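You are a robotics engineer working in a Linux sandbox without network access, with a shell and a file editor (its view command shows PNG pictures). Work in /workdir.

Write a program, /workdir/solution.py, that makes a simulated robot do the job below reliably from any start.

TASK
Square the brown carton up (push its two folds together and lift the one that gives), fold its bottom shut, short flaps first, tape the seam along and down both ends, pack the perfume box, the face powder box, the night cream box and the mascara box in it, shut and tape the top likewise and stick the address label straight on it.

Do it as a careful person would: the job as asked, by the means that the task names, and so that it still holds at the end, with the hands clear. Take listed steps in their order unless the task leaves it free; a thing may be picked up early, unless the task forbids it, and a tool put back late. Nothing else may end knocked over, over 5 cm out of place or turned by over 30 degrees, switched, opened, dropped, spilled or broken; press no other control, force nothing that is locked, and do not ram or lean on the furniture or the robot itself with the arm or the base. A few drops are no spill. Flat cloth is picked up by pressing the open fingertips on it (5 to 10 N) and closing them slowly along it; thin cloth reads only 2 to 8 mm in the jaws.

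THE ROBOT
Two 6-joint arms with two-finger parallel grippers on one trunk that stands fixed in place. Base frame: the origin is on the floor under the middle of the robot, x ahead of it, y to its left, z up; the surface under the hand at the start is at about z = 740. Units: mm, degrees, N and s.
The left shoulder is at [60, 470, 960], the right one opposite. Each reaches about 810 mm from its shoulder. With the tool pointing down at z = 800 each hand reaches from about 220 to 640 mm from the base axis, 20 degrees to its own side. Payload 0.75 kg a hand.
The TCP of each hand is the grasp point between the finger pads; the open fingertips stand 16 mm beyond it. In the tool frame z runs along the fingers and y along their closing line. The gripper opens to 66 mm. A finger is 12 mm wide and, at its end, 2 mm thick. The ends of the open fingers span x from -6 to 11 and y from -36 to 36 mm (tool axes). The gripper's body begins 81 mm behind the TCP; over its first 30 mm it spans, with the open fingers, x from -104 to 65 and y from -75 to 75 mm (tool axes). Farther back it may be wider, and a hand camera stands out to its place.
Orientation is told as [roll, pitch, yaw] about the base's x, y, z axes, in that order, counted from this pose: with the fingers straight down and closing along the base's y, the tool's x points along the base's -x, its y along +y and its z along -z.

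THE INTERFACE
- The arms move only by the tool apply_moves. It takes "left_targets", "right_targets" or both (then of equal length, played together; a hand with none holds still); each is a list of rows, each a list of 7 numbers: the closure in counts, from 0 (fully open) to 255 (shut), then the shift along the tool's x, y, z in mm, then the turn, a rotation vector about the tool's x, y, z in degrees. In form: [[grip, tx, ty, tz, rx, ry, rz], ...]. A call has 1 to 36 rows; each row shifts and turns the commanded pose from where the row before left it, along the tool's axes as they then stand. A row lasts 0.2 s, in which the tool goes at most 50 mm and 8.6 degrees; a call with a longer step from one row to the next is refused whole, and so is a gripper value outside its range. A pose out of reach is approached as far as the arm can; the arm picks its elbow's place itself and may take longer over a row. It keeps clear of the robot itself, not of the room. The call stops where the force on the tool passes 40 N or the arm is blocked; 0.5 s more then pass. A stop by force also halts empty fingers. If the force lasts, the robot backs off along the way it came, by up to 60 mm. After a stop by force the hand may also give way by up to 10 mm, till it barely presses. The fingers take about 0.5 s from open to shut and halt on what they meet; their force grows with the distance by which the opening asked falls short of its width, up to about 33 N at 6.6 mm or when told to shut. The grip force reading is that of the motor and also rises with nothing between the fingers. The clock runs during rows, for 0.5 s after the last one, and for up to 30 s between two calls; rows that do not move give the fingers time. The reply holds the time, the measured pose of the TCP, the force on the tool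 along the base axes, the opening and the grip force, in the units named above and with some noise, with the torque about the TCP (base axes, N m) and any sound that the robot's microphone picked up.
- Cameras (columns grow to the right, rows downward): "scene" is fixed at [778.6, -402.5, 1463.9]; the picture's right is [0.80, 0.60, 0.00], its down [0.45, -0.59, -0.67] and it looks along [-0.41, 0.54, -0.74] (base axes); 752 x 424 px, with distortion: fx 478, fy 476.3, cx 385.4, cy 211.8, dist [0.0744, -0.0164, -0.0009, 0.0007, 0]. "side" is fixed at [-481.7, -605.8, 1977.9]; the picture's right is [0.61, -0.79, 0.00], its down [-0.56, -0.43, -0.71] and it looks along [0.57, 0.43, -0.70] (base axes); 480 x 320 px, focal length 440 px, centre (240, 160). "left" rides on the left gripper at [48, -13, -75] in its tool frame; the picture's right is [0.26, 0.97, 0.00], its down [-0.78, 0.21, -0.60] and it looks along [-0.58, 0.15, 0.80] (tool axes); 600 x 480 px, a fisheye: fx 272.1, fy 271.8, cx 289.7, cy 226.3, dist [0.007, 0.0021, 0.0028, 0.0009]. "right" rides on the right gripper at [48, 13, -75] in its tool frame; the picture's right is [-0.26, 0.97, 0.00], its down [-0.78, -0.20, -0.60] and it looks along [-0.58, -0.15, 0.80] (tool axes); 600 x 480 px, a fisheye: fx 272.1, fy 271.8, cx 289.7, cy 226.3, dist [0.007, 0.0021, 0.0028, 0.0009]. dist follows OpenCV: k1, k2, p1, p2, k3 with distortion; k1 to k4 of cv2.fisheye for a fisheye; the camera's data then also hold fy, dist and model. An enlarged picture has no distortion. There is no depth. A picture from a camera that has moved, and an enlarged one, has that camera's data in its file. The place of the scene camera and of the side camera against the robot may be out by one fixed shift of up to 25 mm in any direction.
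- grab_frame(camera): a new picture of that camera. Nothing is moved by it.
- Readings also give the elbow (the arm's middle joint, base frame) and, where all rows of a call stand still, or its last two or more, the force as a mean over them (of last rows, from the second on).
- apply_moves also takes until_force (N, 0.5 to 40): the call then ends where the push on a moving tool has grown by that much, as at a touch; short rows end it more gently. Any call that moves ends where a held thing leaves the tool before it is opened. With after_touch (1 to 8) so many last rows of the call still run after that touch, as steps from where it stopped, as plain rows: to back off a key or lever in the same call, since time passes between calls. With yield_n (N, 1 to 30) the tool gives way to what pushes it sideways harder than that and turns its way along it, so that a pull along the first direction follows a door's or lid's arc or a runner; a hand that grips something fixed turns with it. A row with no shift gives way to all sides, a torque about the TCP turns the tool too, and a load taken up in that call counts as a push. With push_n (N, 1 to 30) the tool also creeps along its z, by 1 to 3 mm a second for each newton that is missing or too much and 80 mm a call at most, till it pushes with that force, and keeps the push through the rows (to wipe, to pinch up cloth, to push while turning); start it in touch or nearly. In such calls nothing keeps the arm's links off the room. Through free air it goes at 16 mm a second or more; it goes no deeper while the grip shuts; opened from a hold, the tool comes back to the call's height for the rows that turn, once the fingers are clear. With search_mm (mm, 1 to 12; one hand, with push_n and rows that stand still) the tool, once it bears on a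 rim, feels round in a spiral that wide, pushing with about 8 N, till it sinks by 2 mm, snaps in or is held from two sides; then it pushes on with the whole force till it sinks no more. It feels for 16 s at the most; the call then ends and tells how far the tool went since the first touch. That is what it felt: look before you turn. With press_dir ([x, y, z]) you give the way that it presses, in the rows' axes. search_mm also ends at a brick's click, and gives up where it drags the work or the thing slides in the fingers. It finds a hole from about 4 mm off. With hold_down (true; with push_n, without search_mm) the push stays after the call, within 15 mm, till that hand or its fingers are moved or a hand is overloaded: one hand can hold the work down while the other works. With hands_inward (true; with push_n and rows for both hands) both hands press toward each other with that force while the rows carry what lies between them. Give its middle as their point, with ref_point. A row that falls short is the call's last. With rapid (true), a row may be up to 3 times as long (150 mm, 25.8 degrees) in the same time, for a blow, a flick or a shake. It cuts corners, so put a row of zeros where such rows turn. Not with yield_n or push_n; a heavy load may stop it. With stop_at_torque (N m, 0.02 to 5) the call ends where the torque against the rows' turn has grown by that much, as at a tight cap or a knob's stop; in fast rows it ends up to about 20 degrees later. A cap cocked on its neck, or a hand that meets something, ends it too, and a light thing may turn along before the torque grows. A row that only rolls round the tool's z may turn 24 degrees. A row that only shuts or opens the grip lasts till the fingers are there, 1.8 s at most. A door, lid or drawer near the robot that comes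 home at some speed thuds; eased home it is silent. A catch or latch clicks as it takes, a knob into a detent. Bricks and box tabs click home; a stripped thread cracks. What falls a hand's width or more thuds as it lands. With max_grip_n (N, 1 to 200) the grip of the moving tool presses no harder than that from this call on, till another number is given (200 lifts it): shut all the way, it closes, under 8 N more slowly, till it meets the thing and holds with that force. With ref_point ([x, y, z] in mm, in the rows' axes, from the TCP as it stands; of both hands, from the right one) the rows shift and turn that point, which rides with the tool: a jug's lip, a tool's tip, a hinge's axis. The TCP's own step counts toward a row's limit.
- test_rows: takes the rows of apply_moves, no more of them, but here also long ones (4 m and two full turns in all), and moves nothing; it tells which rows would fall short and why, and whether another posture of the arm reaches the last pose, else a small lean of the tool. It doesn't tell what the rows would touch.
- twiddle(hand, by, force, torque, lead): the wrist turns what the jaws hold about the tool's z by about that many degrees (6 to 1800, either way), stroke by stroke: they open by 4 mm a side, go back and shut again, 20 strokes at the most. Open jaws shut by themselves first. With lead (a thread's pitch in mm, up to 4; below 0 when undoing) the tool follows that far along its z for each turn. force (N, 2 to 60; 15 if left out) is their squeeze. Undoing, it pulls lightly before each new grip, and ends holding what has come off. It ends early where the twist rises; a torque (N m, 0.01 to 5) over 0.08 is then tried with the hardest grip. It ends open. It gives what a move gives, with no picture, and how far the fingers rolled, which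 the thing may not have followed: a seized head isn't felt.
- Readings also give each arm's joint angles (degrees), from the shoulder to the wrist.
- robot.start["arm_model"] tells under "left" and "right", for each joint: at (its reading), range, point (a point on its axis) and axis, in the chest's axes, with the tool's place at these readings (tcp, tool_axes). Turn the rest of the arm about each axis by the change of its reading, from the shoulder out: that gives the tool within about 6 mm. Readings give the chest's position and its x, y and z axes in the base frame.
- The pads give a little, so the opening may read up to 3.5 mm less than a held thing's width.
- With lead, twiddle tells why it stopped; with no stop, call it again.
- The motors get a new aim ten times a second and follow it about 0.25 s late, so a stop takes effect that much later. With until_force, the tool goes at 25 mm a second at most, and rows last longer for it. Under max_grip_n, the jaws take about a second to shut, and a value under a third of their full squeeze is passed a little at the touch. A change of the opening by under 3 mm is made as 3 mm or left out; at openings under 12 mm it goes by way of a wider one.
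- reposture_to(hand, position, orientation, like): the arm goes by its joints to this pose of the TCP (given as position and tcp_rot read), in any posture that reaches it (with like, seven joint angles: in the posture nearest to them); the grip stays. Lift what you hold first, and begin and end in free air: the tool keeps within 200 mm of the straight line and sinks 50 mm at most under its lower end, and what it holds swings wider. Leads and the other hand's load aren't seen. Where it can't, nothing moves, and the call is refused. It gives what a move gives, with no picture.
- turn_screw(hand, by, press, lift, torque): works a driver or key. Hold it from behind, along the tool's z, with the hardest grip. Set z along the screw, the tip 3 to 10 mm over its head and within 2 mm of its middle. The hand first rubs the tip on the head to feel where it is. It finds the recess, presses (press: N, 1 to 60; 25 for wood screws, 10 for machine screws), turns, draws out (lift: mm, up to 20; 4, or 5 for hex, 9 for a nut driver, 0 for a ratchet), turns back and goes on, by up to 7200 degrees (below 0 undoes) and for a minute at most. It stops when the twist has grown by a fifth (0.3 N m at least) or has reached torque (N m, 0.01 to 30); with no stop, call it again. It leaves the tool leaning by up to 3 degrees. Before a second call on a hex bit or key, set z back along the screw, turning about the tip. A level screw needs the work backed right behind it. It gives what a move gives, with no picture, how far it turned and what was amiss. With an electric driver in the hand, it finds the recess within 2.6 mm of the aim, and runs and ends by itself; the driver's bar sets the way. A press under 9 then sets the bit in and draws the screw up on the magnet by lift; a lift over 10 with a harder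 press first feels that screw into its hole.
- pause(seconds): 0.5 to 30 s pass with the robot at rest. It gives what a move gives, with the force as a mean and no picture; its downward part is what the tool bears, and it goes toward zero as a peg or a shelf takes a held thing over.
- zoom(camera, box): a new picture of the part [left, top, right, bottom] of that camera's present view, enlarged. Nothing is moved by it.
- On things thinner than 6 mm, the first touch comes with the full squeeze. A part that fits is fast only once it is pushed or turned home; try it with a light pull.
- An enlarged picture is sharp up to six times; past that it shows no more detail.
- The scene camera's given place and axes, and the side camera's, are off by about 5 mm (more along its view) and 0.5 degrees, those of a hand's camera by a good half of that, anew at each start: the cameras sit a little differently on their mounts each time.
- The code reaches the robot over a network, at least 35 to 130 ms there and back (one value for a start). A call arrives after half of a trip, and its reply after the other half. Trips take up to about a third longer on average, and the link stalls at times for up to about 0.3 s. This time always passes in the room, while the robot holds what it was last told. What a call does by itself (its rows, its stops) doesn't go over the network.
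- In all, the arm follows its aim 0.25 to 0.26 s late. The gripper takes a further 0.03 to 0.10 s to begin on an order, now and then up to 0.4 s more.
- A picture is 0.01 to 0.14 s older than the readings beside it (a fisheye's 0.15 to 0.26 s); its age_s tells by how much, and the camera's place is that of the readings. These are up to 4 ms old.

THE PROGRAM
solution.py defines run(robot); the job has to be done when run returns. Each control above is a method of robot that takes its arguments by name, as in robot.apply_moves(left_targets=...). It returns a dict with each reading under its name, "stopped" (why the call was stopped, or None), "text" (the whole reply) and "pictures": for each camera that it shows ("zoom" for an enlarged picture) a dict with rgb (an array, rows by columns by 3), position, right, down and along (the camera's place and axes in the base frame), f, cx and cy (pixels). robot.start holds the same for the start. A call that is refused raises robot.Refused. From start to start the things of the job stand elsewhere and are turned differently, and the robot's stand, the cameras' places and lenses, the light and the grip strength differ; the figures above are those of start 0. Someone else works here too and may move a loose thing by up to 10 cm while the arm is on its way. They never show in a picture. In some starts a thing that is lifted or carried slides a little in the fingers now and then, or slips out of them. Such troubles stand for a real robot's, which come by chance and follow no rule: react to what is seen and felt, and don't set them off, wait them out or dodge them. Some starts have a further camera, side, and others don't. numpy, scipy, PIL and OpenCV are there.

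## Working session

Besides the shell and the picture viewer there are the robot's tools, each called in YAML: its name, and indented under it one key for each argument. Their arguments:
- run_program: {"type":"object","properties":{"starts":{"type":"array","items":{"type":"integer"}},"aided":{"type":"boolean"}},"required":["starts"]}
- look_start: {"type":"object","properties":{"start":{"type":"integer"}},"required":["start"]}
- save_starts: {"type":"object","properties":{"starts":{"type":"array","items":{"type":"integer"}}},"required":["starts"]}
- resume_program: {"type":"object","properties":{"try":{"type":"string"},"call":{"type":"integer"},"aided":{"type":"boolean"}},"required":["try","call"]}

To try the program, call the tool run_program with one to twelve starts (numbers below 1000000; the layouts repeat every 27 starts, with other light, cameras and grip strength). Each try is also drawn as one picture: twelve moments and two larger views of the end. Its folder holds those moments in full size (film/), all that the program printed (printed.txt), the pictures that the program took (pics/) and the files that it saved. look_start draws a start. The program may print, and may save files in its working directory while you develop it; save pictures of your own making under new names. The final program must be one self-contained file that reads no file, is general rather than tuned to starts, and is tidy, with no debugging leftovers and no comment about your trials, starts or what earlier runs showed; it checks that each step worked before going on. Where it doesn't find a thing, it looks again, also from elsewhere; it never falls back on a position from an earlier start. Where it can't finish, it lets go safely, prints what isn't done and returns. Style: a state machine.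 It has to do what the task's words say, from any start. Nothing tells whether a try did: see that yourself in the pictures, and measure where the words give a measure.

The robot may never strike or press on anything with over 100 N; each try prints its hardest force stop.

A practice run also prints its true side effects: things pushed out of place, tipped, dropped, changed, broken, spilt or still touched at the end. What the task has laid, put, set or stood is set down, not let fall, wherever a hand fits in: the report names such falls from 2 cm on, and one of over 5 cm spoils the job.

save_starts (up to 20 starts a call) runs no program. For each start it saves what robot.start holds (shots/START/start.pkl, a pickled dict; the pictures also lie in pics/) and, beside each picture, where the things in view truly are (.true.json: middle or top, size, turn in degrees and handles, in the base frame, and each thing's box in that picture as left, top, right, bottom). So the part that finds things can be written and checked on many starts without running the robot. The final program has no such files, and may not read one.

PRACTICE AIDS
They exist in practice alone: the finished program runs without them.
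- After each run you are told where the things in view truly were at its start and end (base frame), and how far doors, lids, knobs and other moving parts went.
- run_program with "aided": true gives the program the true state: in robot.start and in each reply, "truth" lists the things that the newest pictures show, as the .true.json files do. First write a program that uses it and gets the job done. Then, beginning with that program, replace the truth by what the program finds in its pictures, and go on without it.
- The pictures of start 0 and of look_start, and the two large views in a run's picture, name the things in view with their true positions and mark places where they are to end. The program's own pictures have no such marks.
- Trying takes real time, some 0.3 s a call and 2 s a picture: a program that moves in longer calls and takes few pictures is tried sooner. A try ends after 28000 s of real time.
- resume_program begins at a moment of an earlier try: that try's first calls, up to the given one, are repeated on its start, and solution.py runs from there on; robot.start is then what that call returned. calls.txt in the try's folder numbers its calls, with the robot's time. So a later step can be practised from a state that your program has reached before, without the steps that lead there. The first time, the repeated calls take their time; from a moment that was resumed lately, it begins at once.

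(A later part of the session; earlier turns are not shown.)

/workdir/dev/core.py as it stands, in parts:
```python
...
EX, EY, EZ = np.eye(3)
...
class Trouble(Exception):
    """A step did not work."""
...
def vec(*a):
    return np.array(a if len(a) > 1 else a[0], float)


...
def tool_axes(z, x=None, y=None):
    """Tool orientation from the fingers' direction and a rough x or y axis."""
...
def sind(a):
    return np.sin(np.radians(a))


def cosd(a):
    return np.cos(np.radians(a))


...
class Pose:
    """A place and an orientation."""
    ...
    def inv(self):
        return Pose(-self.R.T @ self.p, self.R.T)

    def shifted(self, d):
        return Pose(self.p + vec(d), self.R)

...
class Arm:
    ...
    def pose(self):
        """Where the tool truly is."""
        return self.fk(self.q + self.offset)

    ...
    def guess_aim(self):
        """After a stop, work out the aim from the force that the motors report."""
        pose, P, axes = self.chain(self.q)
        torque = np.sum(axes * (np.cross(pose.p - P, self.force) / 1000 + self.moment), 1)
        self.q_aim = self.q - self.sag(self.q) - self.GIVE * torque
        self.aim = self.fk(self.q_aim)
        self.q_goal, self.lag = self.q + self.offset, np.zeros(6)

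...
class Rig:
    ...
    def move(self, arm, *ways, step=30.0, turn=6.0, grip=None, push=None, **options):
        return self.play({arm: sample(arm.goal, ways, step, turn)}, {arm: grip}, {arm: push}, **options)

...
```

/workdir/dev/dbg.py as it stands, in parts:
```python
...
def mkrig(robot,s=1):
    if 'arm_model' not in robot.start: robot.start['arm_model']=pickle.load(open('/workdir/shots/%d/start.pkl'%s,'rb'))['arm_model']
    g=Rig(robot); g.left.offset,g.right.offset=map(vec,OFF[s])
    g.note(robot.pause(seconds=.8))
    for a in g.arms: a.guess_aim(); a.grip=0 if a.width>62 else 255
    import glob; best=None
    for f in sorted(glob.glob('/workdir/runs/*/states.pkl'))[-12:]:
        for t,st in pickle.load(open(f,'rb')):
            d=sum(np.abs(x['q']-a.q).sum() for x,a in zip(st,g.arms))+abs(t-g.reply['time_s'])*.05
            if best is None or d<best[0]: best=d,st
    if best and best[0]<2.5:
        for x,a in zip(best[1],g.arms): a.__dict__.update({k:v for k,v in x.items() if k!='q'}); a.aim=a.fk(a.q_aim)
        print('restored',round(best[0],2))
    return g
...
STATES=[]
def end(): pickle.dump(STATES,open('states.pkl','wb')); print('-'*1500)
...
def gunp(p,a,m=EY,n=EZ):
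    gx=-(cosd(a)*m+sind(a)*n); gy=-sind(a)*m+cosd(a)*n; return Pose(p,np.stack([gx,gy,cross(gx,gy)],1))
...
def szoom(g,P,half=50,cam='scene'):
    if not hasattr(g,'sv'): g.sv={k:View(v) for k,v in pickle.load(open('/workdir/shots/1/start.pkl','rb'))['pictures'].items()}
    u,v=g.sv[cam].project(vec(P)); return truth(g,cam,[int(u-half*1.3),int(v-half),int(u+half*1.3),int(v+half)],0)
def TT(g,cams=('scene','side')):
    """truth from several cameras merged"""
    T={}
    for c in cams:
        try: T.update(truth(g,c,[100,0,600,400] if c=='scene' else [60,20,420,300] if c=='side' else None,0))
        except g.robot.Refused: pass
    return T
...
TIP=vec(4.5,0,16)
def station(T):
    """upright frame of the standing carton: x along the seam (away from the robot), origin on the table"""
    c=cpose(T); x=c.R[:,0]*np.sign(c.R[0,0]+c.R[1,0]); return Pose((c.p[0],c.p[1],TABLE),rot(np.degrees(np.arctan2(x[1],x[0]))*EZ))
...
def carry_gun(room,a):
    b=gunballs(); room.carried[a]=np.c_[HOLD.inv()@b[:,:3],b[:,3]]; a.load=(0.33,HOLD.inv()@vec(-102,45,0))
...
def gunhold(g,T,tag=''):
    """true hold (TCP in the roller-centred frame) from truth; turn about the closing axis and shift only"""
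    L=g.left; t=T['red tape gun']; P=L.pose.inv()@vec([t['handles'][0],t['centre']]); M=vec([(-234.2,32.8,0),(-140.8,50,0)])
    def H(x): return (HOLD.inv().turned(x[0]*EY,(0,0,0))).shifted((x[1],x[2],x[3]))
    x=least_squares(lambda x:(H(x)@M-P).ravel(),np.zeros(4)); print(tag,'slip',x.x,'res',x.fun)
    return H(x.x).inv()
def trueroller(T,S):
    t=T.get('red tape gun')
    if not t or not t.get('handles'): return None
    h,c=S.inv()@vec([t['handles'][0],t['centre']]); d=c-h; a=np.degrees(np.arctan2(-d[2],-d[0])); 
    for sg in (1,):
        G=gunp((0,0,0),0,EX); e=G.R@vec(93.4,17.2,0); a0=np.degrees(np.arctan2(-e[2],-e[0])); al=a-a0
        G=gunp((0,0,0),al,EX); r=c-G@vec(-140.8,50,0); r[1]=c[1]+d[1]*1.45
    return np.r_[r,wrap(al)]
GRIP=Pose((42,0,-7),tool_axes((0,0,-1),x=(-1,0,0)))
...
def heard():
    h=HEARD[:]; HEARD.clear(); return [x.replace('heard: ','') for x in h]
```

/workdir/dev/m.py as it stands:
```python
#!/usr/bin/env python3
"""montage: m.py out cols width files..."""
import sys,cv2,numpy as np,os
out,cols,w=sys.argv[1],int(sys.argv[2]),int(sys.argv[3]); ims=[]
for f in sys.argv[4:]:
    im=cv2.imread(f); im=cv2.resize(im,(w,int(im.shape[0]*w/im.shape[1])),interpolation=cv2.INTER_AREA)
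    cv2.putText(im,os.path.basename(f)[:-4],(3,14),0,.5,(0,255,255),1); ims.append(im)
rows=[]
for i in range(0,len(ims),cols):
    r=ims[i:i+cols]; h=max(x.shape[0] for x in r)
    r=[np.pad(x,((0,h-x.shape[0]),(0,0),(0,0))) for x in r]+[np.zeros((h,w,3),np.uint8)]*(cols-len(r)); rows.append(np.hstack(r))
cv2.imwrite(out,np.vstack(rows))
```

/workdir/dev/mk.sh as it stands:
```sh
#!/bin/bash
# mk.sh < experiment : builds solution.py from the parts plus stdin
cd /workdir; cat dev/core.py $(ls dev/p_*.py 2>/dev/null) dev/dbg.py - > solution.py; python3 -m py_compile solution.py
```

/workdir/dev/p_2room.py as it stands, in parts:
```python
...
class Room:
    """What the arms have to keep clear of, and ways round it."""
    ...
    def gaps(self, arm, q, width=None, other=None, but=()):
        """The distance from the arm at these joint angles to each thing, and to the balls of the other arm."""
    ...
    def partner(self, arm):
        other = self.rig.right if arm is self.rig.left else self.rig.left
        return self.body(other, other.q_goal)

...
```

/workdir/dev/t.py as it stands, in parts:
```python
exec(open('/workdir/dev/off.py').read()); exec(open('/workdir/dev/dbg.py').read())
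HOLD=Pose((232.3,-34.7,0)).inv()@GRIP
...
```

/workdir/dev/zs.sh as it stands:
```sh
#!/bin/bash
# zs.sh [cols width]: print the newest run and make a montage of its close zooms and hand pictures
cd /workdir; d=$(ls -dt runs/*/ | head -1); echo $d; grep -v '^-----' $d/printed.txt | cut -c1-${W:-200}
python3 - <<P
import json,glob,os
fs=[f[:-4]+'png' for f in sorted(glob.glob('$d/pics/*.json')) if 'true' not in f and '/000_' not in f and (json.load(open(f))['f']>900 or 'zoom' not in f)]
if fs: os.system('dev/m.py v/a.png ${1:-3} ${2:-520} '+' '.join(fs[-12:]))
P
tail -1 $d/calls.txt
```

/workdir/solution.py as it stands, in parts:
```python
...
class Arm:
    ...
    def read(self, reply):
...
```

resume_program:
  try: "058_start1"
  call: 239
  aided: true

```text
start 1: the program ran to its end; ended at 389 s after 9 calls; force stops 0; side effects: pc carton back bottom is still touched; pc carton front bottom is still touched; pc gun is still touched; picture: runs/059_start1/film.png
truly, at the start (base frame, mm): perfume box middle [323.0, 280.0, 757.0], turned 13.0 degrees; brown carton inside top [355.0, 105.0, 813.0], turned -90.0 degrees; face powder box middle [459.0, -317.0, 752.0], turned -10.0 degrees; night cream box middle [473.0, 291.0, 758.0], turned 164.0 degrees; mascara box middle [359.0, -225.0, 751.0], turned 175.0 degrees; address label middle [513.0, -240.0, 815.0], turned -90.0 degrees; brown carton left bottom flap middle [318.0, 135.0, 748.0], turned to 0.0 degrees (shut 90.0, open 0.0); brown carton front bottom flap middle [314.0, 105.0, 742.0], turned to 0.0 degrees (shut 90.0, open 0.0); brown carton left wall middle [395.0, 135.0, 748.0], turned to 2.0 degrees (shut 90.0, open 0.0); brown carton back bottom flap middle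 [314.0, -35.0, 751.0], turned to 0.0 degrees (shut 90.0, open 0.0); brown carton right bottom flap middle [318.0, -65.0, 744.0], turned to -0.0 degrees (shut 90.0, open 0.0); brown carton left top flap middle [472.0, 135.0, 748.0], turned to 0.0 degrees (shut 90.0, open 0.0); brown carton front top flap middle [476.0, 105.0, 742.0], turned to 0.0 degrees (shut 90.0, open 0.0); brown carton back wall middle [395.0, -35.0, 751.0], turned to 178.0 degrees (shut 90.0, open 0.0); brown carton right wall middle [395.0, -65.0, 744.0], turned to 2.0 degrees (shut 90.0, open 0.0); brown carton back top flap middle [476.0, -35.0, 751.0], turned to 0.0 degrees (shut 90.0, open 0.0)
truly, at the end (base frame, mm): brown carton middle [404.0, 109.0, 856.0], turned -158.0 degrees; perfume box middle [323.0, 280.0, 757.0], turned 13.0 degrees; brown carton inside top [430.0, 42.0, 896.0], turned -158.0 degrees; face powder box middle [459.0, -317.0, 752.0], turned -10.0 degrees; night cream box middle [472.0, 292.0, 758.0], turned 163.0 degrees; mascara box middle [359.0, -225.0, 751.0], turned 175.0 degrees; address label middle [513.0, -240.0, 815.0], turned -90.0 degrees; brown carton left bottom flap middle [491.0, 66.0, 898.0], turned to 90.0 degrees (shut 90.0, open 0.0); brown carton back bottom flap middle [442.0, 8.0, 902.0], turned to 90.3 degrees (shut 90.0, open 0.0); brown carton front bottom flap middle [417.0, 76.0, 902.0], turned to 90.3 degrees (shut 90.0, open 0.0); brown carton left wall middle [524.0, 79.0, 856.0], turned to 89.4 degrees (shut 90.0, open 0.0); red tape gun middle [328.0, 1.0, 1004.0], turned -157.0 degrees; brown carton back wall middle [455.0, -25.0, 857.0], turned to 90.6 degrees (shut 90.0, open 0.0); brown carton right bottom flap middle [368.0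, 17.0, 898.0], turned to 90.0 degrees (shut 90.0, open 0.0); brown carton left top flap middle [525.0, 79.0, 779.0], turned to -1.2 degrees (shut 90.0, open 0.0); brown carton back top flap middle [455.0, -25.0, 775.0], turned to 1.2 degrees (shut 90.0, open 0.0)
truly, parts that move: brown carton left bottom flap turns from 90 (shut) to 0 (open) degrees: 0 at the start, 0 to 90 on the way, 90 at the end; brown carton front bottom flap turns from 90 (shut) to 0 (open) degrees: 0 at the start, 0 to 90.3 on the way, 90.3 at the end; brown carton left wall turns from 90 (shut) to 0 (open) degrees: 2 at the start, 2 to 89.4 on the way, 89.4 at the end; brown carton back bottom flap turns from 90 (shut) to 0 (open) degrees: 0 at the start, 0 to 90.3 on the way, 90.3 at the end; brown carton right bottom flap turns from 90 (shut) to 0 (open) degrees: -0 at the start, -0 to 90 on the way, 90 at the end; brown carton left top flap turns from 90 (shut) to 0 (open) degrees: 0 at the start, -1.2 to 0 on the way, -1.2 at the end; brown carton front top flap turns from 90 (shut) to 0 (open) degrees: 0 at the start, 0 to 0 on the way, 0 at the end; brown carton back wall turns from 90 (shut) to 0 (open) degrees: 178 at the start, 90.6 to 178 on the way, 90.6 at the end
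restored 1.08
{'name': 'red tape gun', 'centre': [327.0, 1.0, 1004.0], 'size': [307.0, 125.0, 58.0], 'yaw': -157.0, 'tilt': 91, 'foot_top_z': [838.0, 1170.0], 'handles': [[378.0, 21.0, 1082.0]]} 22.3 [ 366.5    4.9 1046.7] z[ 39. -92.   9.] y[-87. -34.  35.]
------------------------------------------------------------------------------------------------------------------------------------------------------------------------------------------------------------------------------------------------------------------------------------------------------------------------------------------------------------------------------------------------------------------------------------------------------------------------------------------------------------------------------------------------------------------------------------------------------------------------------------------------------------------------------------------------------------------------------------------------------------------------------------------------------------------------------------------------------------------------------------------------------------------------------------------------------------------------------------------------------------------------------------------------------------------------------------------------------------------------------------------------------------------------------------------------------------------------------------------------------------------------------------------------------------------------------------------------------------------------------------------------------------------------------------------------------------------------------------------------------------------------------------------------------------
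```

```bash
cd /workdir && W=400 dev/zs.sh
```

```text
runs/059_start1/
restored 1.08
{'name': 'red tape gun', 'centre': [327.0, 1.0, 1004.0], 'size': [307.0, 125.0, 58.0], 'yaw': -157.0, 'tilt': 91, 'foot_top_z': [838.0, 1170.0], 'handles': [[378.0, 21.0, 1082.0]]} 22.3 [ 366.5    4.9 1046.7] z[ 39. -92.   9.] y[-87. -34.  35.]
248 388.9 s zoom
```

View /workdir/v/a.png

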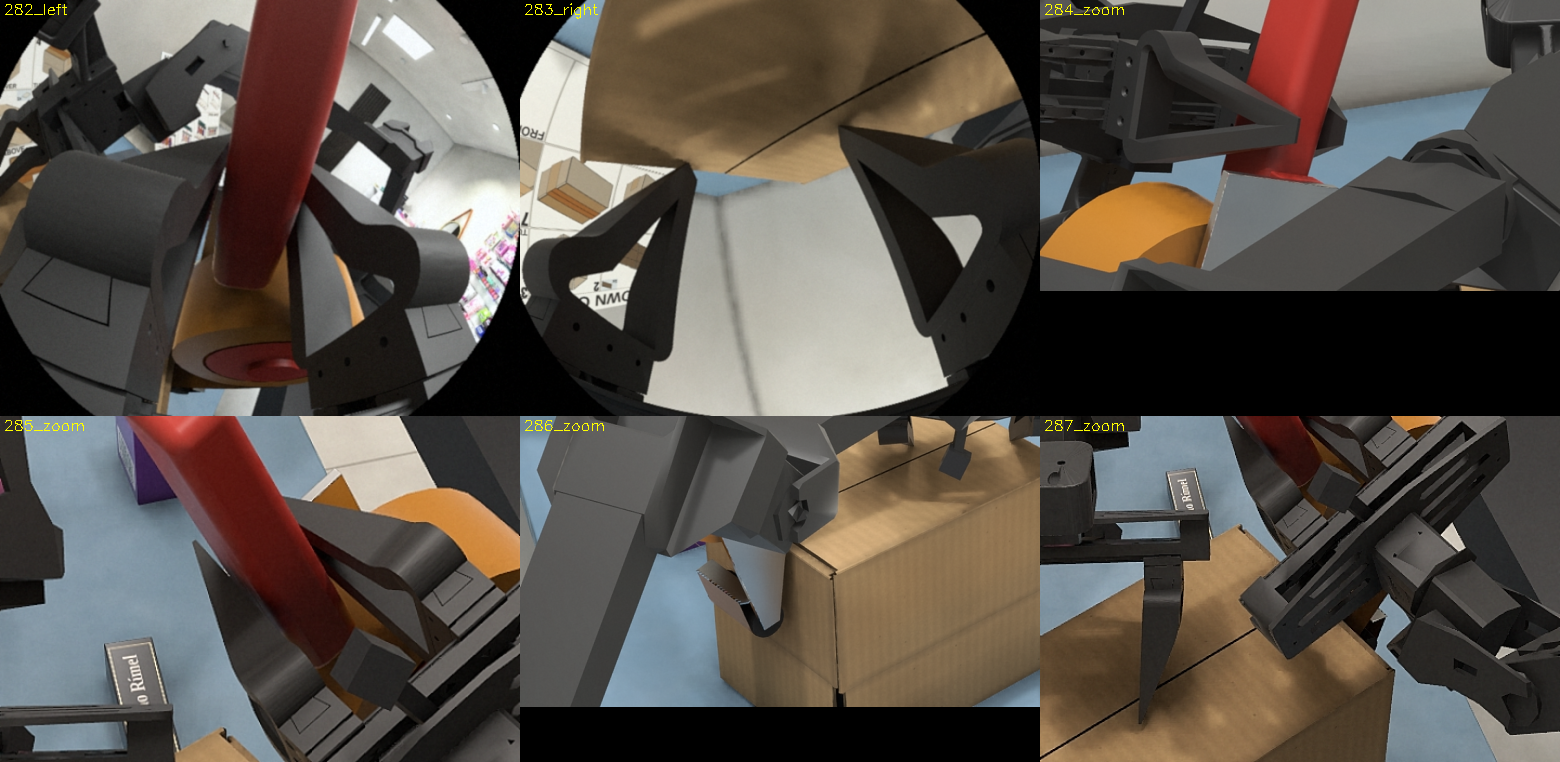

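```bash
cd /workdir
dev/mk.sh <<'E'
def run(robot):
  try:
    global HOLD
    g=mkrig(robot); L,R=g.arms; room=Room(g); HOLD=Pose((234.2,-32.8,0)).inv()@GRIP; carry_gun(room,L); L.guess_aim()
    T=TT(g); S=station(T)
    W=lambda s,z,a: S@gunp((s,0,z),a,EX)@HOLD
    g.move(L,W(-130,210,76),step=20,turn=4,free=True); g.move(L,W(-130,116,80),step=15,free=True); g.move(L,L.goal,free=True)
    HOLD=gunhold(g,TT(g),'start'); carry_gun(room,L); RC=HOLD.inv().p; print(L.q)
    def to(s,z,a,f=(0,0),step=5,pic=0):
        why=g.move(L,W(s,z,a),step=step,turn=3,push=(S.R@(f[0],0,f[1]),RC)); T=TT(g,('scene',)); G=S.inv()@L.pose@HOLD.inv(); tr=trueroller(T,S)
        print(vec(s,z,a),vec(f),'read',G.p,round(np.degrees(np.arctan2(-G.R[2,0],-G.R[0,0])),1),'true',tr,'F',S.R.T@L.force,'w',L.width,(S.inv()@station(T).p)[:2],heard())
        if pic: szoom(g,L.pose@RC,45,'side')
        if why or abs(tr[1])>14: raise Trouble(why)
    for f in (1,2,3,5): to(-116,114,80,(f,0))
    to(-116,135,80,(5,1)); to(-116,160,80,(4,2)); to(-114,186,80,(0,3)); to(-96,184,82,(1,1)); to(-92,178,82,(1,-3)); to(-50,178,85,(1,-3))
    P2=S@Pose((5,-56,166),tool_axes((0,sind(55),-cosd(55)),x=-EZ))@Pose(-TIP)
    g.move(R,R.pose.shifted((0,0,15)),step=5)
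    g.move(R,P2.shifted((0,0,15)),step=15); g.move(R,P2,P2,step=5,push=((0,0,-16),TIP)); print(room.gaps(R,R.q+R.offset,None,room.partner(R)))
    to(50,178,50,(1,-3),8); to(98,178,27,(1,-3),7)
    for a in (20,40,60,80): to(104+12*sind(a),166+12*cosd(a),26,(-4*sind(a),-4*cosd(a)),3)
    to(116,156,25,(-6,0),3); to(116,144,25,(-8,0),3); to(116,132,25,(-10,0),3,1)
  finally: end()
E
```

```text
(no output)
```

resume_program:
  try: "052_start1"
  call: 222
  aided: true

```text
start 1: the program crashed; ended at 383 s after 9 calls; force stops 1, the hardest at 40 N; side effects: pc carton back bottom is still touched; pc carton front bottom is still touched; picture: runs/060_start1/film.png
truly, at the start (base frame, mm): perfume box middle [323.0, 280.0, 757.0], turned 13.0 degrees; brown carton inside top [355.0, 105.0, 813.0], turned -90.0 degrees; face powder box middle [459.0, -317.0, 752.0], turned -10.0 degrees; night cream box middle [473.0, 291.0, 758.0], turned 164.0 degrees; mascara box middle [359.0, -225.0, 751.0], turned 175.0 degrees; address label middle [513.0, -240.0, 815.0], turned -90.0 degrees; brown carton left bottom flap middle [318.0, 135.0, 748.0], turned to 0.0 degrees (shut 90.0, open 0.0); brown carton front bottom flap middle [314.0, 105.0, 742.0], turned to 0.0 degrees (shut 90.0, open 0.0); brown carton left wall middle [395.0, 135.0, 748.0], turned to 2.0 degrees (shut 90.0, open 0.0); brown carton back bottom flap middle [314.0, -35.0, 751.0], turned to 0.0 degrees (shut 90.0, open 0.0); brown carton right bottom flap middle [318.0, -65.0, 744.0], turned to -0.0 degrees (shut 90.0, open 0.0); brown carton left top flap middle [472.0, 135.0, 748.0], turned to 0.0 degrees (shut 90.0, open 0.0); brown carton front top flap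 middle [476.0, 105.0, 742.0], turned to 0.0 degrees (shut 90.0, open 0.0); brown carton back wall middle [395.0, -35.0, 751.0], turned to 178.0 degrees (shut 90.0, open 0.0); brown carton right wall middle [395.0, -65.0, 744.0], turned to 2.0 degrees (shut 90.0, open 0.0); brown carton back top flap middle [476.0, -35.0, 751.0], turned to 0.0 degrees (shut 90.0, open 0.0)
truly, at the end (base frame, mm): brown carton middle [404.0, 109.0, 857.0], turned -158.0 degrees; perfume box middle [323.0, 280.0, 757.0], turned 13.0 degrees; brown carton inside top [431.0, 43.0, 897.0], turned -158.0 degrees; face powder box middle [459.0, -317.0, 752.0], turned -10.0 degrees; night cream box middle [472.0, 292.0, 758.0], turned 163.0 degrees; mascara box middle [359.0, -225.0, 751.0], turned 175.0 degrees; address label middle [513.0, -240.0, 815.0], turned -90.0 degrees; brown carton left bottom flap middle [492.0, 67.0, 899.0], turned to 89.6 degrees (shut 90.0, open 0.0); brown carton back bottom flap middle [443.0, 9.0, 904.0], turned to 88.0 degrees (shut 90.0, open 0.0); brown carton front bottom flap middle [417.0, 76.0, 903.0], turned to 88.8 degrees (shut 90.0, open 0.0); brown carton left wall middle [525.0, 80.0, 856.0], turned to 89.5 degrees (shut 90.0, open 0.0); brown carton back wall middle [456.0, -25.0, 857.0], turned to 90.5 degrees (shut 90.0, open 0.0); brown carton right bottom flap middle [369.0, 18.0, 899.0], turned to 89.6 degrees (shut 90.0, open 0.0); brown carton left top flap middle [525.0, 80.0, 779.0], turned to -1.2 degrees (shut 90.0, open 0.0); brown carton back top flap middle [455.0, -24.0, 776.0], turned to 0.8 degrees (shut 90.0, open 0.0); brown carton right wall middle [335.0, 5.0, 858.0], turned to 89.5 degrees (shut 90.0, open 0.0)
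truly, parts that move: brown carton left bottom flap turns from 90 (shut) to 0 (open) degrees: 0 at the start, 0 to 90 on the way, 89.6 at the end; brown carton front bottom flap turns from 90 (shut) to 0 (open) degrees: 0 at the start, 0 to 90.3 on the way, 88.8 at the end; brown carton left wall turns from 90 (shut) to 0 (open) degrees: 2 at the start, 2 to 89.5 on the way, 89.5 at the end; brown carton back bottom flap turns from 90 (shut) to 0 (open) degrees: 0 at the start, 0 to 90.3 on the way, 88 at the end; brown carton right bottom flap turns from 90 (shut) to 0 (open) degrees: -0 at the start, -0 to 90 on the way, 89.6 at the end; brown carton left top flap turns from 90 (shut) to 0 (open) degrees: 0 at the start, -1.2 to 0 on the way, -1.2 at the end; brown carton front top flap turns from 90 (shut) to 0 (open) degrees: 0 at the start, 0 to 0 on the way, 0 at the end; brown carton back wall turns from 90 (shut) to 0 (open) degrees: 178 at the start, 90.5 to 178 on the way, 90.5 at the end
restored 0.0
---------------------------------------------------------------------------------------------------------------------------------------------------------------------------------------------------------------------------------------------------------------------------------------------------------------------------------------------------------------------------------------------------------------------------------------------------------------------------------------------------------------------------------------------------------------------------------------------------------------------------------------------------------------------------------------------------------------------------------------------------------------------------------------------------------------------------------------------------------------------------------------------------------------------------------------------------------------------------------------------------------------------------------------------------------------------------------------------------------------------------------------------------------------------------------------------------------------------------------------------------------------------------------------------------------------------------------------------------------------------------------------------------------------------------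---------------------------------------------------------------------------------------------------------------------------------
Traceback (most recent call last):
  File "solution.py", line 712, in run
    HOLD=gunhold(g,TT(g),'start'); carry_gun(room,L); RC=HOLD.inv().p; print(L.q)
  File "solution.py", line 675, in gunhold
    L=g.left; t=T['red tape gun']; P=L.pose.inv()@vec([t['handles'][0],t['centre']]); M=vec([(-234.2,32.8,0),(-140.8,50,0)])
                ~^^^^^^^^^^^^^^^^
KeyError: 'red tape gun'
```

```bash
cd /workdir && dev/zs.sh
```

```text
runs/060_start1/
restored 0.0
Traceback (most recent call last):
  File "solution.py", line 712, in run
    HOLD=gunhold(g,TT(g),'start'); carry_gun(room,L); RC=HOLD.inv().p; print(L.q)
  File "solution.py", line 675, in gunhold
    L=g.left; t=T['red tape gun']; P=L.pose.inv()@vec([t['handles'][0],t['centre']]); M=vec([(-234.2,32.8,0),(-140.8,50,0)])
                ~^^^^^^^^^^^^^^^^
KeyError: 'red tape gun'
231 382.6 s zoom
```

View /workdir/runs/060_start1/film.png

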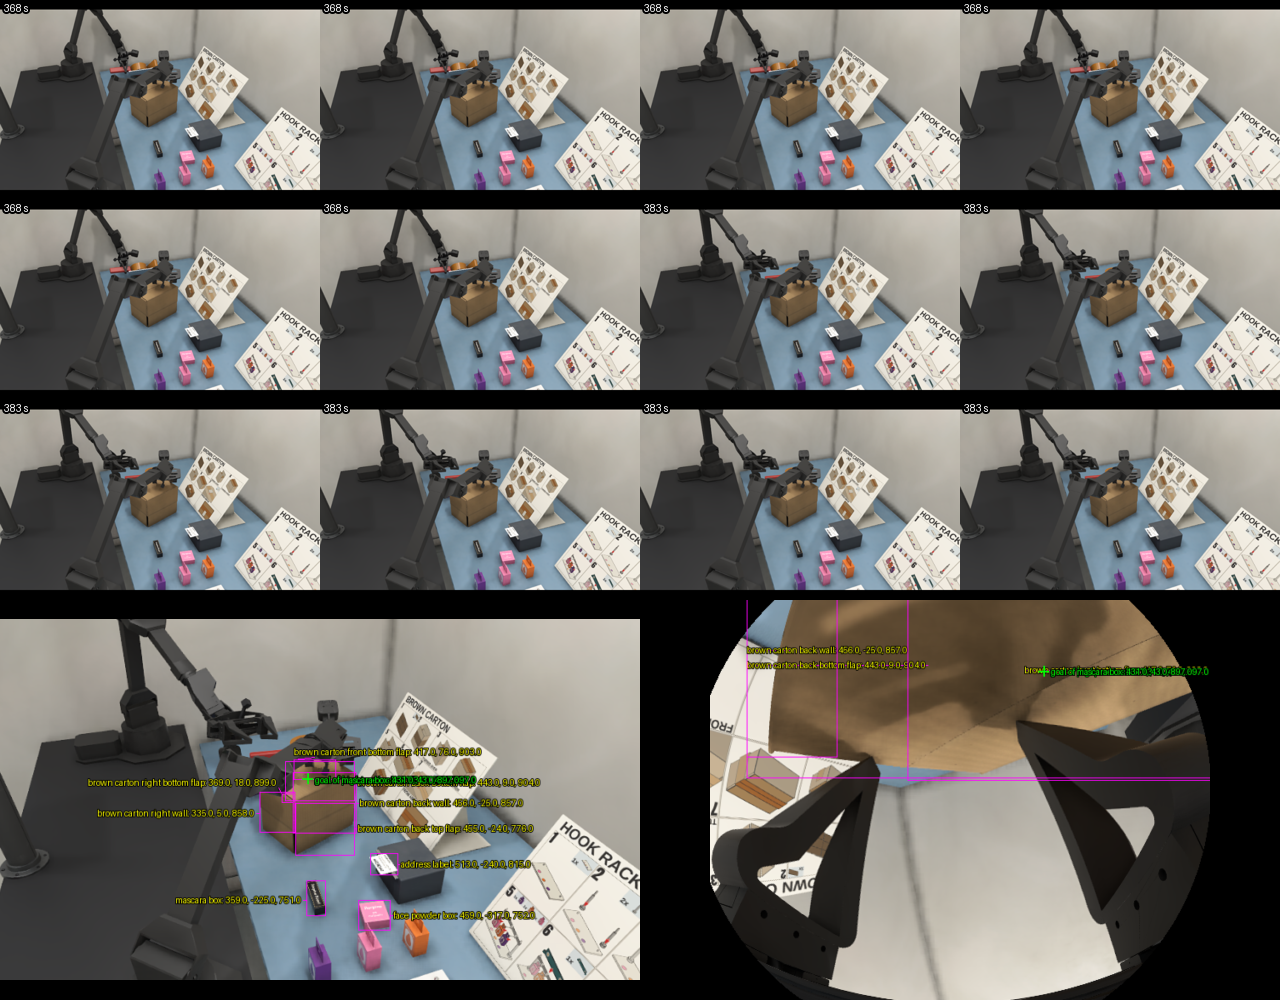

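```bash
cd /workdir && tail -10 runs/060_start1/calls.txt; python3 - <<'E'
import pickle,numpy as np
np.set_printoptions(precision=1,suppress=True,linewidth=200)
for t,st in pickle.load(open('runs/060_start1/states.pkl','rb')): print(t,st[0]['q'],st[0]['q_goal'],st[0]['grip'])
E
```

```text
222 371.7 s apply_moves
223 373.1 s pause
224 373.2 s zoom
225 373.3 s zoom
226 374.4 s apply_moves
227 375.6 s pause
228 381.6 s apply_moves
229 382.4 s apply_moves
230 382.5 s zoom
231 382.6 s zoom
373.1 [-22.1  13.7 122.7  75.3 105.3  -2.9] [-22.1  13.7 122.6  75.2 105.3  -2.9] 0
374.4 [-21.6  12.3 123.9  76.4 104.6  -1.2] [ 56.5   2.1 110.1 150.3  25.2  41.3] 0
375.6 [-21.6  12.3 123.9  76.4 104.6  -1.3] [ 56.5   2.1 110.1 150.3  25.2  41.3] 0
381.6 [ 58.3  10.7 119.7 164.9  42.3  18.2] [ 58.7  10.9 118.9 164.7  40.9  21.7] 0
382.4 [ 58.4  10.9 119.1 165.8  41.2  17. ] [ 58.7  10.9 118.9 164.7  40.9  21.7] 0
```

```bash
cd /workdir && rm -f runs/*/states.pkl && python3 - <<'E'
s=open('/workdir/dev/dbg.py').read()
s=s.replace("    import glob; best=None","    import glob; best=None; STATES.clear()")
open('/workdir/dev/dbg.py','w').write(s)
E
awk '/^def run/{p=1} p' solution.py > /tmp/r.py; dev/mk.sh < /tmp/r.py
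```

```text
(no output)
```

resume_program:
  try: "052_start1"
  call: 222
  aided: true

```text
start 1: the program ran to its end; ended at 421 s after 50 calls; force stops 0; side effects: pc carton back bottom is still touched; pc gun is still touched; picture: runs/061_start1/film.png
truly, at the start (base frame, mm): perfume box middle [323.0, 280.0, 757.0], turned 13.0 degrees; brown carton inside top [355.0, 105.0, 813.0], turned -90.0 degrees; face powder box middle [459.0, -317.0, 752.0], turned -10.0 degrees; night cream box middle [473.0, 291.0, 758.0], turned 164.0 degrees; mascara box middle [359.0, -225.0, 751.0], turned 175.0 degrees; address label middle [513.0, -240.0, 815.0], turned -90.0 degrees; brown carton left bottom flap middle [318.0, 135.0, 748.0], turned to 0.0 degrees (shut 90.0, open 0.0); brown carton front bottom flap middle [314.0, 105.0, 742.0], turned to 0.0 degrees (shut 90.0, open 0.0); brown carton left wall middle [395.0, 135.0, 748.0], turned to 2.0 degrees (shut 90.0, open 0.0); brown carton back bottom flap middle [314.0, -35.0, 751.0], turned to 0.0 degrees (shut 90.0, open 0.0); brown carton right bottom flap middle [318.0, -65.0, 744.0], turned to -0.0 degrees (shut 90.0, open 0.0); brown carton left top flap middle [472.0, 135.0, 748.0], turned to 0.0 degrees (shut 90.0, open 0.0); brown carton front top flap middle [476.0, 105.0, 742.0], turned to 0.0 degrees (shut 90.0, open 0.0); brown carton back wall middle [395.0, -35.0, 751.0], turned to 178.0 degrees (shut 90.0, open 0.0); brown carton right wall middle [395.0, -65.0, 744.0], turned to 2.0 degrees (shut 90.0, open 0.0); brown carton back top flap middle [476.0, -35.0, 751.0], turned to 0.0 degrees (shut 90.0, open 0.0)
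truly, at the end (base frame, mm): brown carton middle [404.0, 107.0, 856.0], turned -158.0 degrees; perfume box middle [323.0, 280.0, 757.0], turned 13.0 degrees; brown carton inside top [431.0, 40.0, 896.0], turned -158.0 degrees; face powder box middle [459.0, -317.0, 752.0], turned -10.0 degrees; night cream box middle [472.0, 292.0, 758.0], turned 163.0 degrees; mascara box middle [359.0, -225.0, 751.0], turned 175.0 degrees; address label middle [513.0, -240.0, 815.0], turned -90.0 degrees; brown carton back bottom flap middle [443.0, 6.0, 902.0], turned to 90.3 degrees (shut 90.0, open 0.0); brown carton back wall middle [456.0, -28.0, 856.0], turned to 90.6 degrees (shut 90.0, open 0.0); red tape gun middle [608.0, 99.0, 993.0], turned -164.0 degrees; brown carton left bottom flap middle [492.0, 64.0, 898.0], turned to 90.0 degrees (shut 90.0, open 0.0); brown carton right bottom flap middle [369.0, 15.0, 898.0], turned to 90.0 degrees (shut 90.0, open 0.0); brown carton front bottom flap middle [418.0, 73.0, 902.0], turned to 90.3 degrees (shut 90.0, open 0.0); brown carton left wall middle [525.0, 77.0, 856.0], turned to 89.4 degrees (shut 90.0, open 0.0); brown carton right wall middle [336.0, 2.0, 856.0], turned to 89.4 degrees (shut 90.0, open 0.0); brown carton back top flap middle [456.0, -26.0, 775.0], turned to 2.9 degrees (shut 90.0, open 0.0)
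truly, parts that move: brown carton left bottom flap turns from 90 (shut) to 0 (open) degrees: 0 at the start, 0 to 90 on the way, 90 at the end; brown carton front bottom flap turns from 90 (shut) to 0 (open) degrees: 0 at the start, 0 to 90.3 on the way, 90.3 at the end; brown carton left wall turns from 90 (shut) to 0 (open) degrees: 2 at the start, 2 to 89.4 on the way, 89.4 at the end; brown carton back bottom flap turns from 90 (shut) to 0 (open) degrees: 0 at the start, 0 to 90.3 on the way, 90.3 at the end; brown carton right bottom flap turns from 90 (shut) to 0 (open) degrees: -0 at the start, -0 to 90 on the way, 90 at the end; brown carton left top flap turns from 90 (shut) to 0 (open) degrees: 0 at the start, -1.2 to 0 on the way, -1.2 at the end; brown carton front top flap turns from 90 (shut) to 0 (open) degrees: 0 at the start, 0 to 0 on the way, 0 at the end; brown carton back wall turns from 90 (shut) to 0 (open) degrees: 178 at the start, 90.6 to 178 on the way, 90.6 at the end
  25. ] F [-7.3  4.4  0.2] w 21.8 [-0.1 -1.3] ['rip, rip']
[108.1 177.3  26. ] [-1.4 -3.8] read [ 95.3   4.1 176.8] 23.8 true [ 92.2  10.7 177.8  22.6] F [-8.1  5.5  1.1] w 21.8 [-0.4 -2.1] ['rip']
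[111.7 175.2  26. ] [-2.6 -3.1] read [ 95.2   3.5 176.9] 23.1 true [ 94.1  11.3 175.7  22.6] F [-7.9  6.   0.3] w 21.8 [-0.4 -2.6] []
[114.4 172.   26. ] [-3.5 -2. ] read [ 94.9   2.8 177. ] 22.4 true [ 93.6   8.6 175.9  22. ] F [-8.5  6.4  0.7] w 21.8 [-0.4 -2.6] []
[115.8 168.1  26. ] [-3.9 -0.7] read [ 94.8   1.6 176.9] 21.8 true [ 93.6   9.6 176.   21.4] F [-7.1  6.4 -0.3] w 21.8 [-0.4 -2.6] []
[116. 156.  25.] [-6.  0.] read [ 84.1  -3.4 176.7] 19.4 true [ 82.8   5.5 175.9  19. ] F [-1.5  0.3  1.4] w 21.8 [-0.4 -2.6] []
[116. 144.  25.] [-8.  0.] read [ 71.9  -6.2 176.6] 15.5 true [ 70.2   2.4 177.   14.7] F [ 0.7 -0.7  3.7] w 21.8 [-0.4 -2.6] ['rip']
[116. 132.  25.] [-10.   0.] read [ 60.9  -7.5 173. ] 12.9 true [ 58.3   1.4 177.   11. ] F [ 2.7 -1.5  4. ] w 22.0 [-0.4 -2.7] ['rip']
------------------------------------------------------------------------------------------------------------------------------------------------------------------------------------------------------------------------------------------------------------------------------------------------------------------------------------------------------------------------------------------------------------------------------------------------------------------------------------------------------------------------------------------------------------------------------------------------------------------------------------------------------------------------------------------------------------------------------------------------------------------------------------------------------------------------------------------------------------------------------------------------------------------------------------------------------------------------------------------------------------------------------------------------------------------------------------------------------------------------------------------------------------------------------------------------------------------------------------------------------------------------------------------------------------------------------------------------------------------------------------------------------------------------------------------------------------------------------------------------------------------------------------------------------------
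```

```bash
cd /workdir && dev/zs.sh
```

```text
runs/061_start1/
start slip [ 1.9 -4.4 -0.  -2.8] res [ 0.1 -0.5 -0.  -0.1  0.5  0. ]
[ 58.   11.1 118.9 165.6  41.1  16.5]
[-116.  114.   80.] [1. 0.] read [-119.6    1.7  111.1] 79.2 true [-115.4    2.   110.8   80.4] F [-1.1  1.3 -6.5] w 21.8 [0. 0.] []
[-116.  114.   80.] [2. 0.] read [-118.7    1.5  111.4] 79.5 true [-115.9    2.   111.7   80.2] F [-3.2  2.  -6.3] w 21.8 [0. 0.] []
[-116.  114.   80.] [3. 0.] read [-117.5    1.2  111.5] 79.6 true [-115.     1.7  111.7   80.2] F [-1.8  0.3 -6.1] w 21.8 [0. 0.] []
[-116.  114.   80.] [5. 0.] read [-114.5    1.7  111.4] 80.0 true [-117.4    0.8  111.3   79.2] F [-3.7  1.  -7.2] w 21.8 [0. 0.] []
[-116.  135.   80.] [5. 1.] read [-111.8    0.4  131.3] 80.6 true [-115.9    0.5  130.4   79.4] F [-4.2 -0.3 -8.4] w 21.8 [0. 0.] []
[-116.  160.   80.] [4. 2.] read [-111.     0.5  158.9] 80.7 true [-117.5   -2.2  158.2   78.8] F [-3.4 -1.  -8.7] w 21.8 [0. 0.] []
[-114.  186.   80.] [0. 3.] read [-113.1   -2.2  187.4] 80.0 true [-114.1   -4.4  186.5   79.5] F [ 1.2 -1.5 -7.4] w 21.8 [0. 0.] []
[-96. 184.  82.] [1. 1.] read [-88.5   0.5 184.9] 82.7 true [-88.5  -4.  183.9  82.6] F [-1.   2.6 -3.8] w 21.8 [0. 0.] []
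[-92. 178.  82.] [ 1. -3.] read [-86.5   0.8 177.4] 82.9 true [-86.1  -4.8 176.   82.8] F [ 0.1 -1.6  2.4] w 21.8 [0. 0.] ['rip']
[-50. 178.  85.] [ 1. -3.] read [-50.8   0.6 177.7] 85.0 true [-49.6  -1.3 176.5  85.2] F [-3.5  3.7  0.2] w 21.8 [0. 0.] ['rip']
{'table': np.float64(161.47130723086912), 'deck': np.float64(177.18880759638517), 'other arm': np.float64(20.80062063089158)}
[ 50. 178.  50.] [ 1. -3.] read [ 46.2   4.4 177.2] 48.9 true [ 44.7  10.2 176.5  48.4] F [-4.2  3.3  1.1] w 21.8 [-0.1 -1.3] ['rip', 'rip, rip, rip, rip']
[ 98. 178.  27.] [ 1. -3.] read [ 94.2   6.4 177.2] 25.7 true [ 92.   13.8 176.2  25. ] F [-7.3  4.4  0.2] w 21.8 [-0.1 -1.3] ['rip, rip']
[108.1 177.3  26. ] [-1.4 -3.8] read [ 95.3   4.1 176.8] 23.8 true [ 92.2  10.7 177.8  22.6] F [-8.1  5.5  1.1] w 21.8 [-0.4 -2.1] ['rip']
[111.7 175.2  26. ] [-2.6 -3.1] read [ 95.2   3.5 176.9] 23.1 true [ 94.1  11.3 175.7  22.6] F [-7.9  6.   0.3] w 21.8 [-0.4 -2.6] []
[114.4 172.   26. ] [-3.5 -2. ] read [ 94.9   2.8 177. ] 22.4 true [ 93.6   8.6 175.9  22. ] F [-8.5  6.4  0.7] w 21.8 [-0.4 -2.6] []
[115.8 168.1  26. ] [-3.9 -0.7] read [ 94.8   1.6 176.9] 21.8 true [ 93.6   9.6 176.   21.4] F [-7.1  6.4 -0.3] w 21.8 [-0.4 -2.6] []
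[116. 156.  25.] [-6.  0.] read [ 84.1  -3.4 176.7] 19.4 true [ 82.8   5.5 175.9  19. ] F [-1.5  0.3  1.4] w 21.8 [-0.4 -2.6] []
[116. 144.  25.] [-8.  0.] read [ 71.9  -6.2 176.6] 15.5 true [ 70.2   2.4 177.   14.7] F [ 0.7 -0.7  3.7] w 21.8 [-0.4 -2.6] ['rip']
[116. 132.  25.] [-10.   0.] read [ 60.9  -7.5 173. ] 12.9 true [ 58.3   1.4 177.   11. ] F [ 2.7 -1.5  4. ] w 22.0 [-0.4 -2.7] ['rip']
272 421.1 s zoom
```

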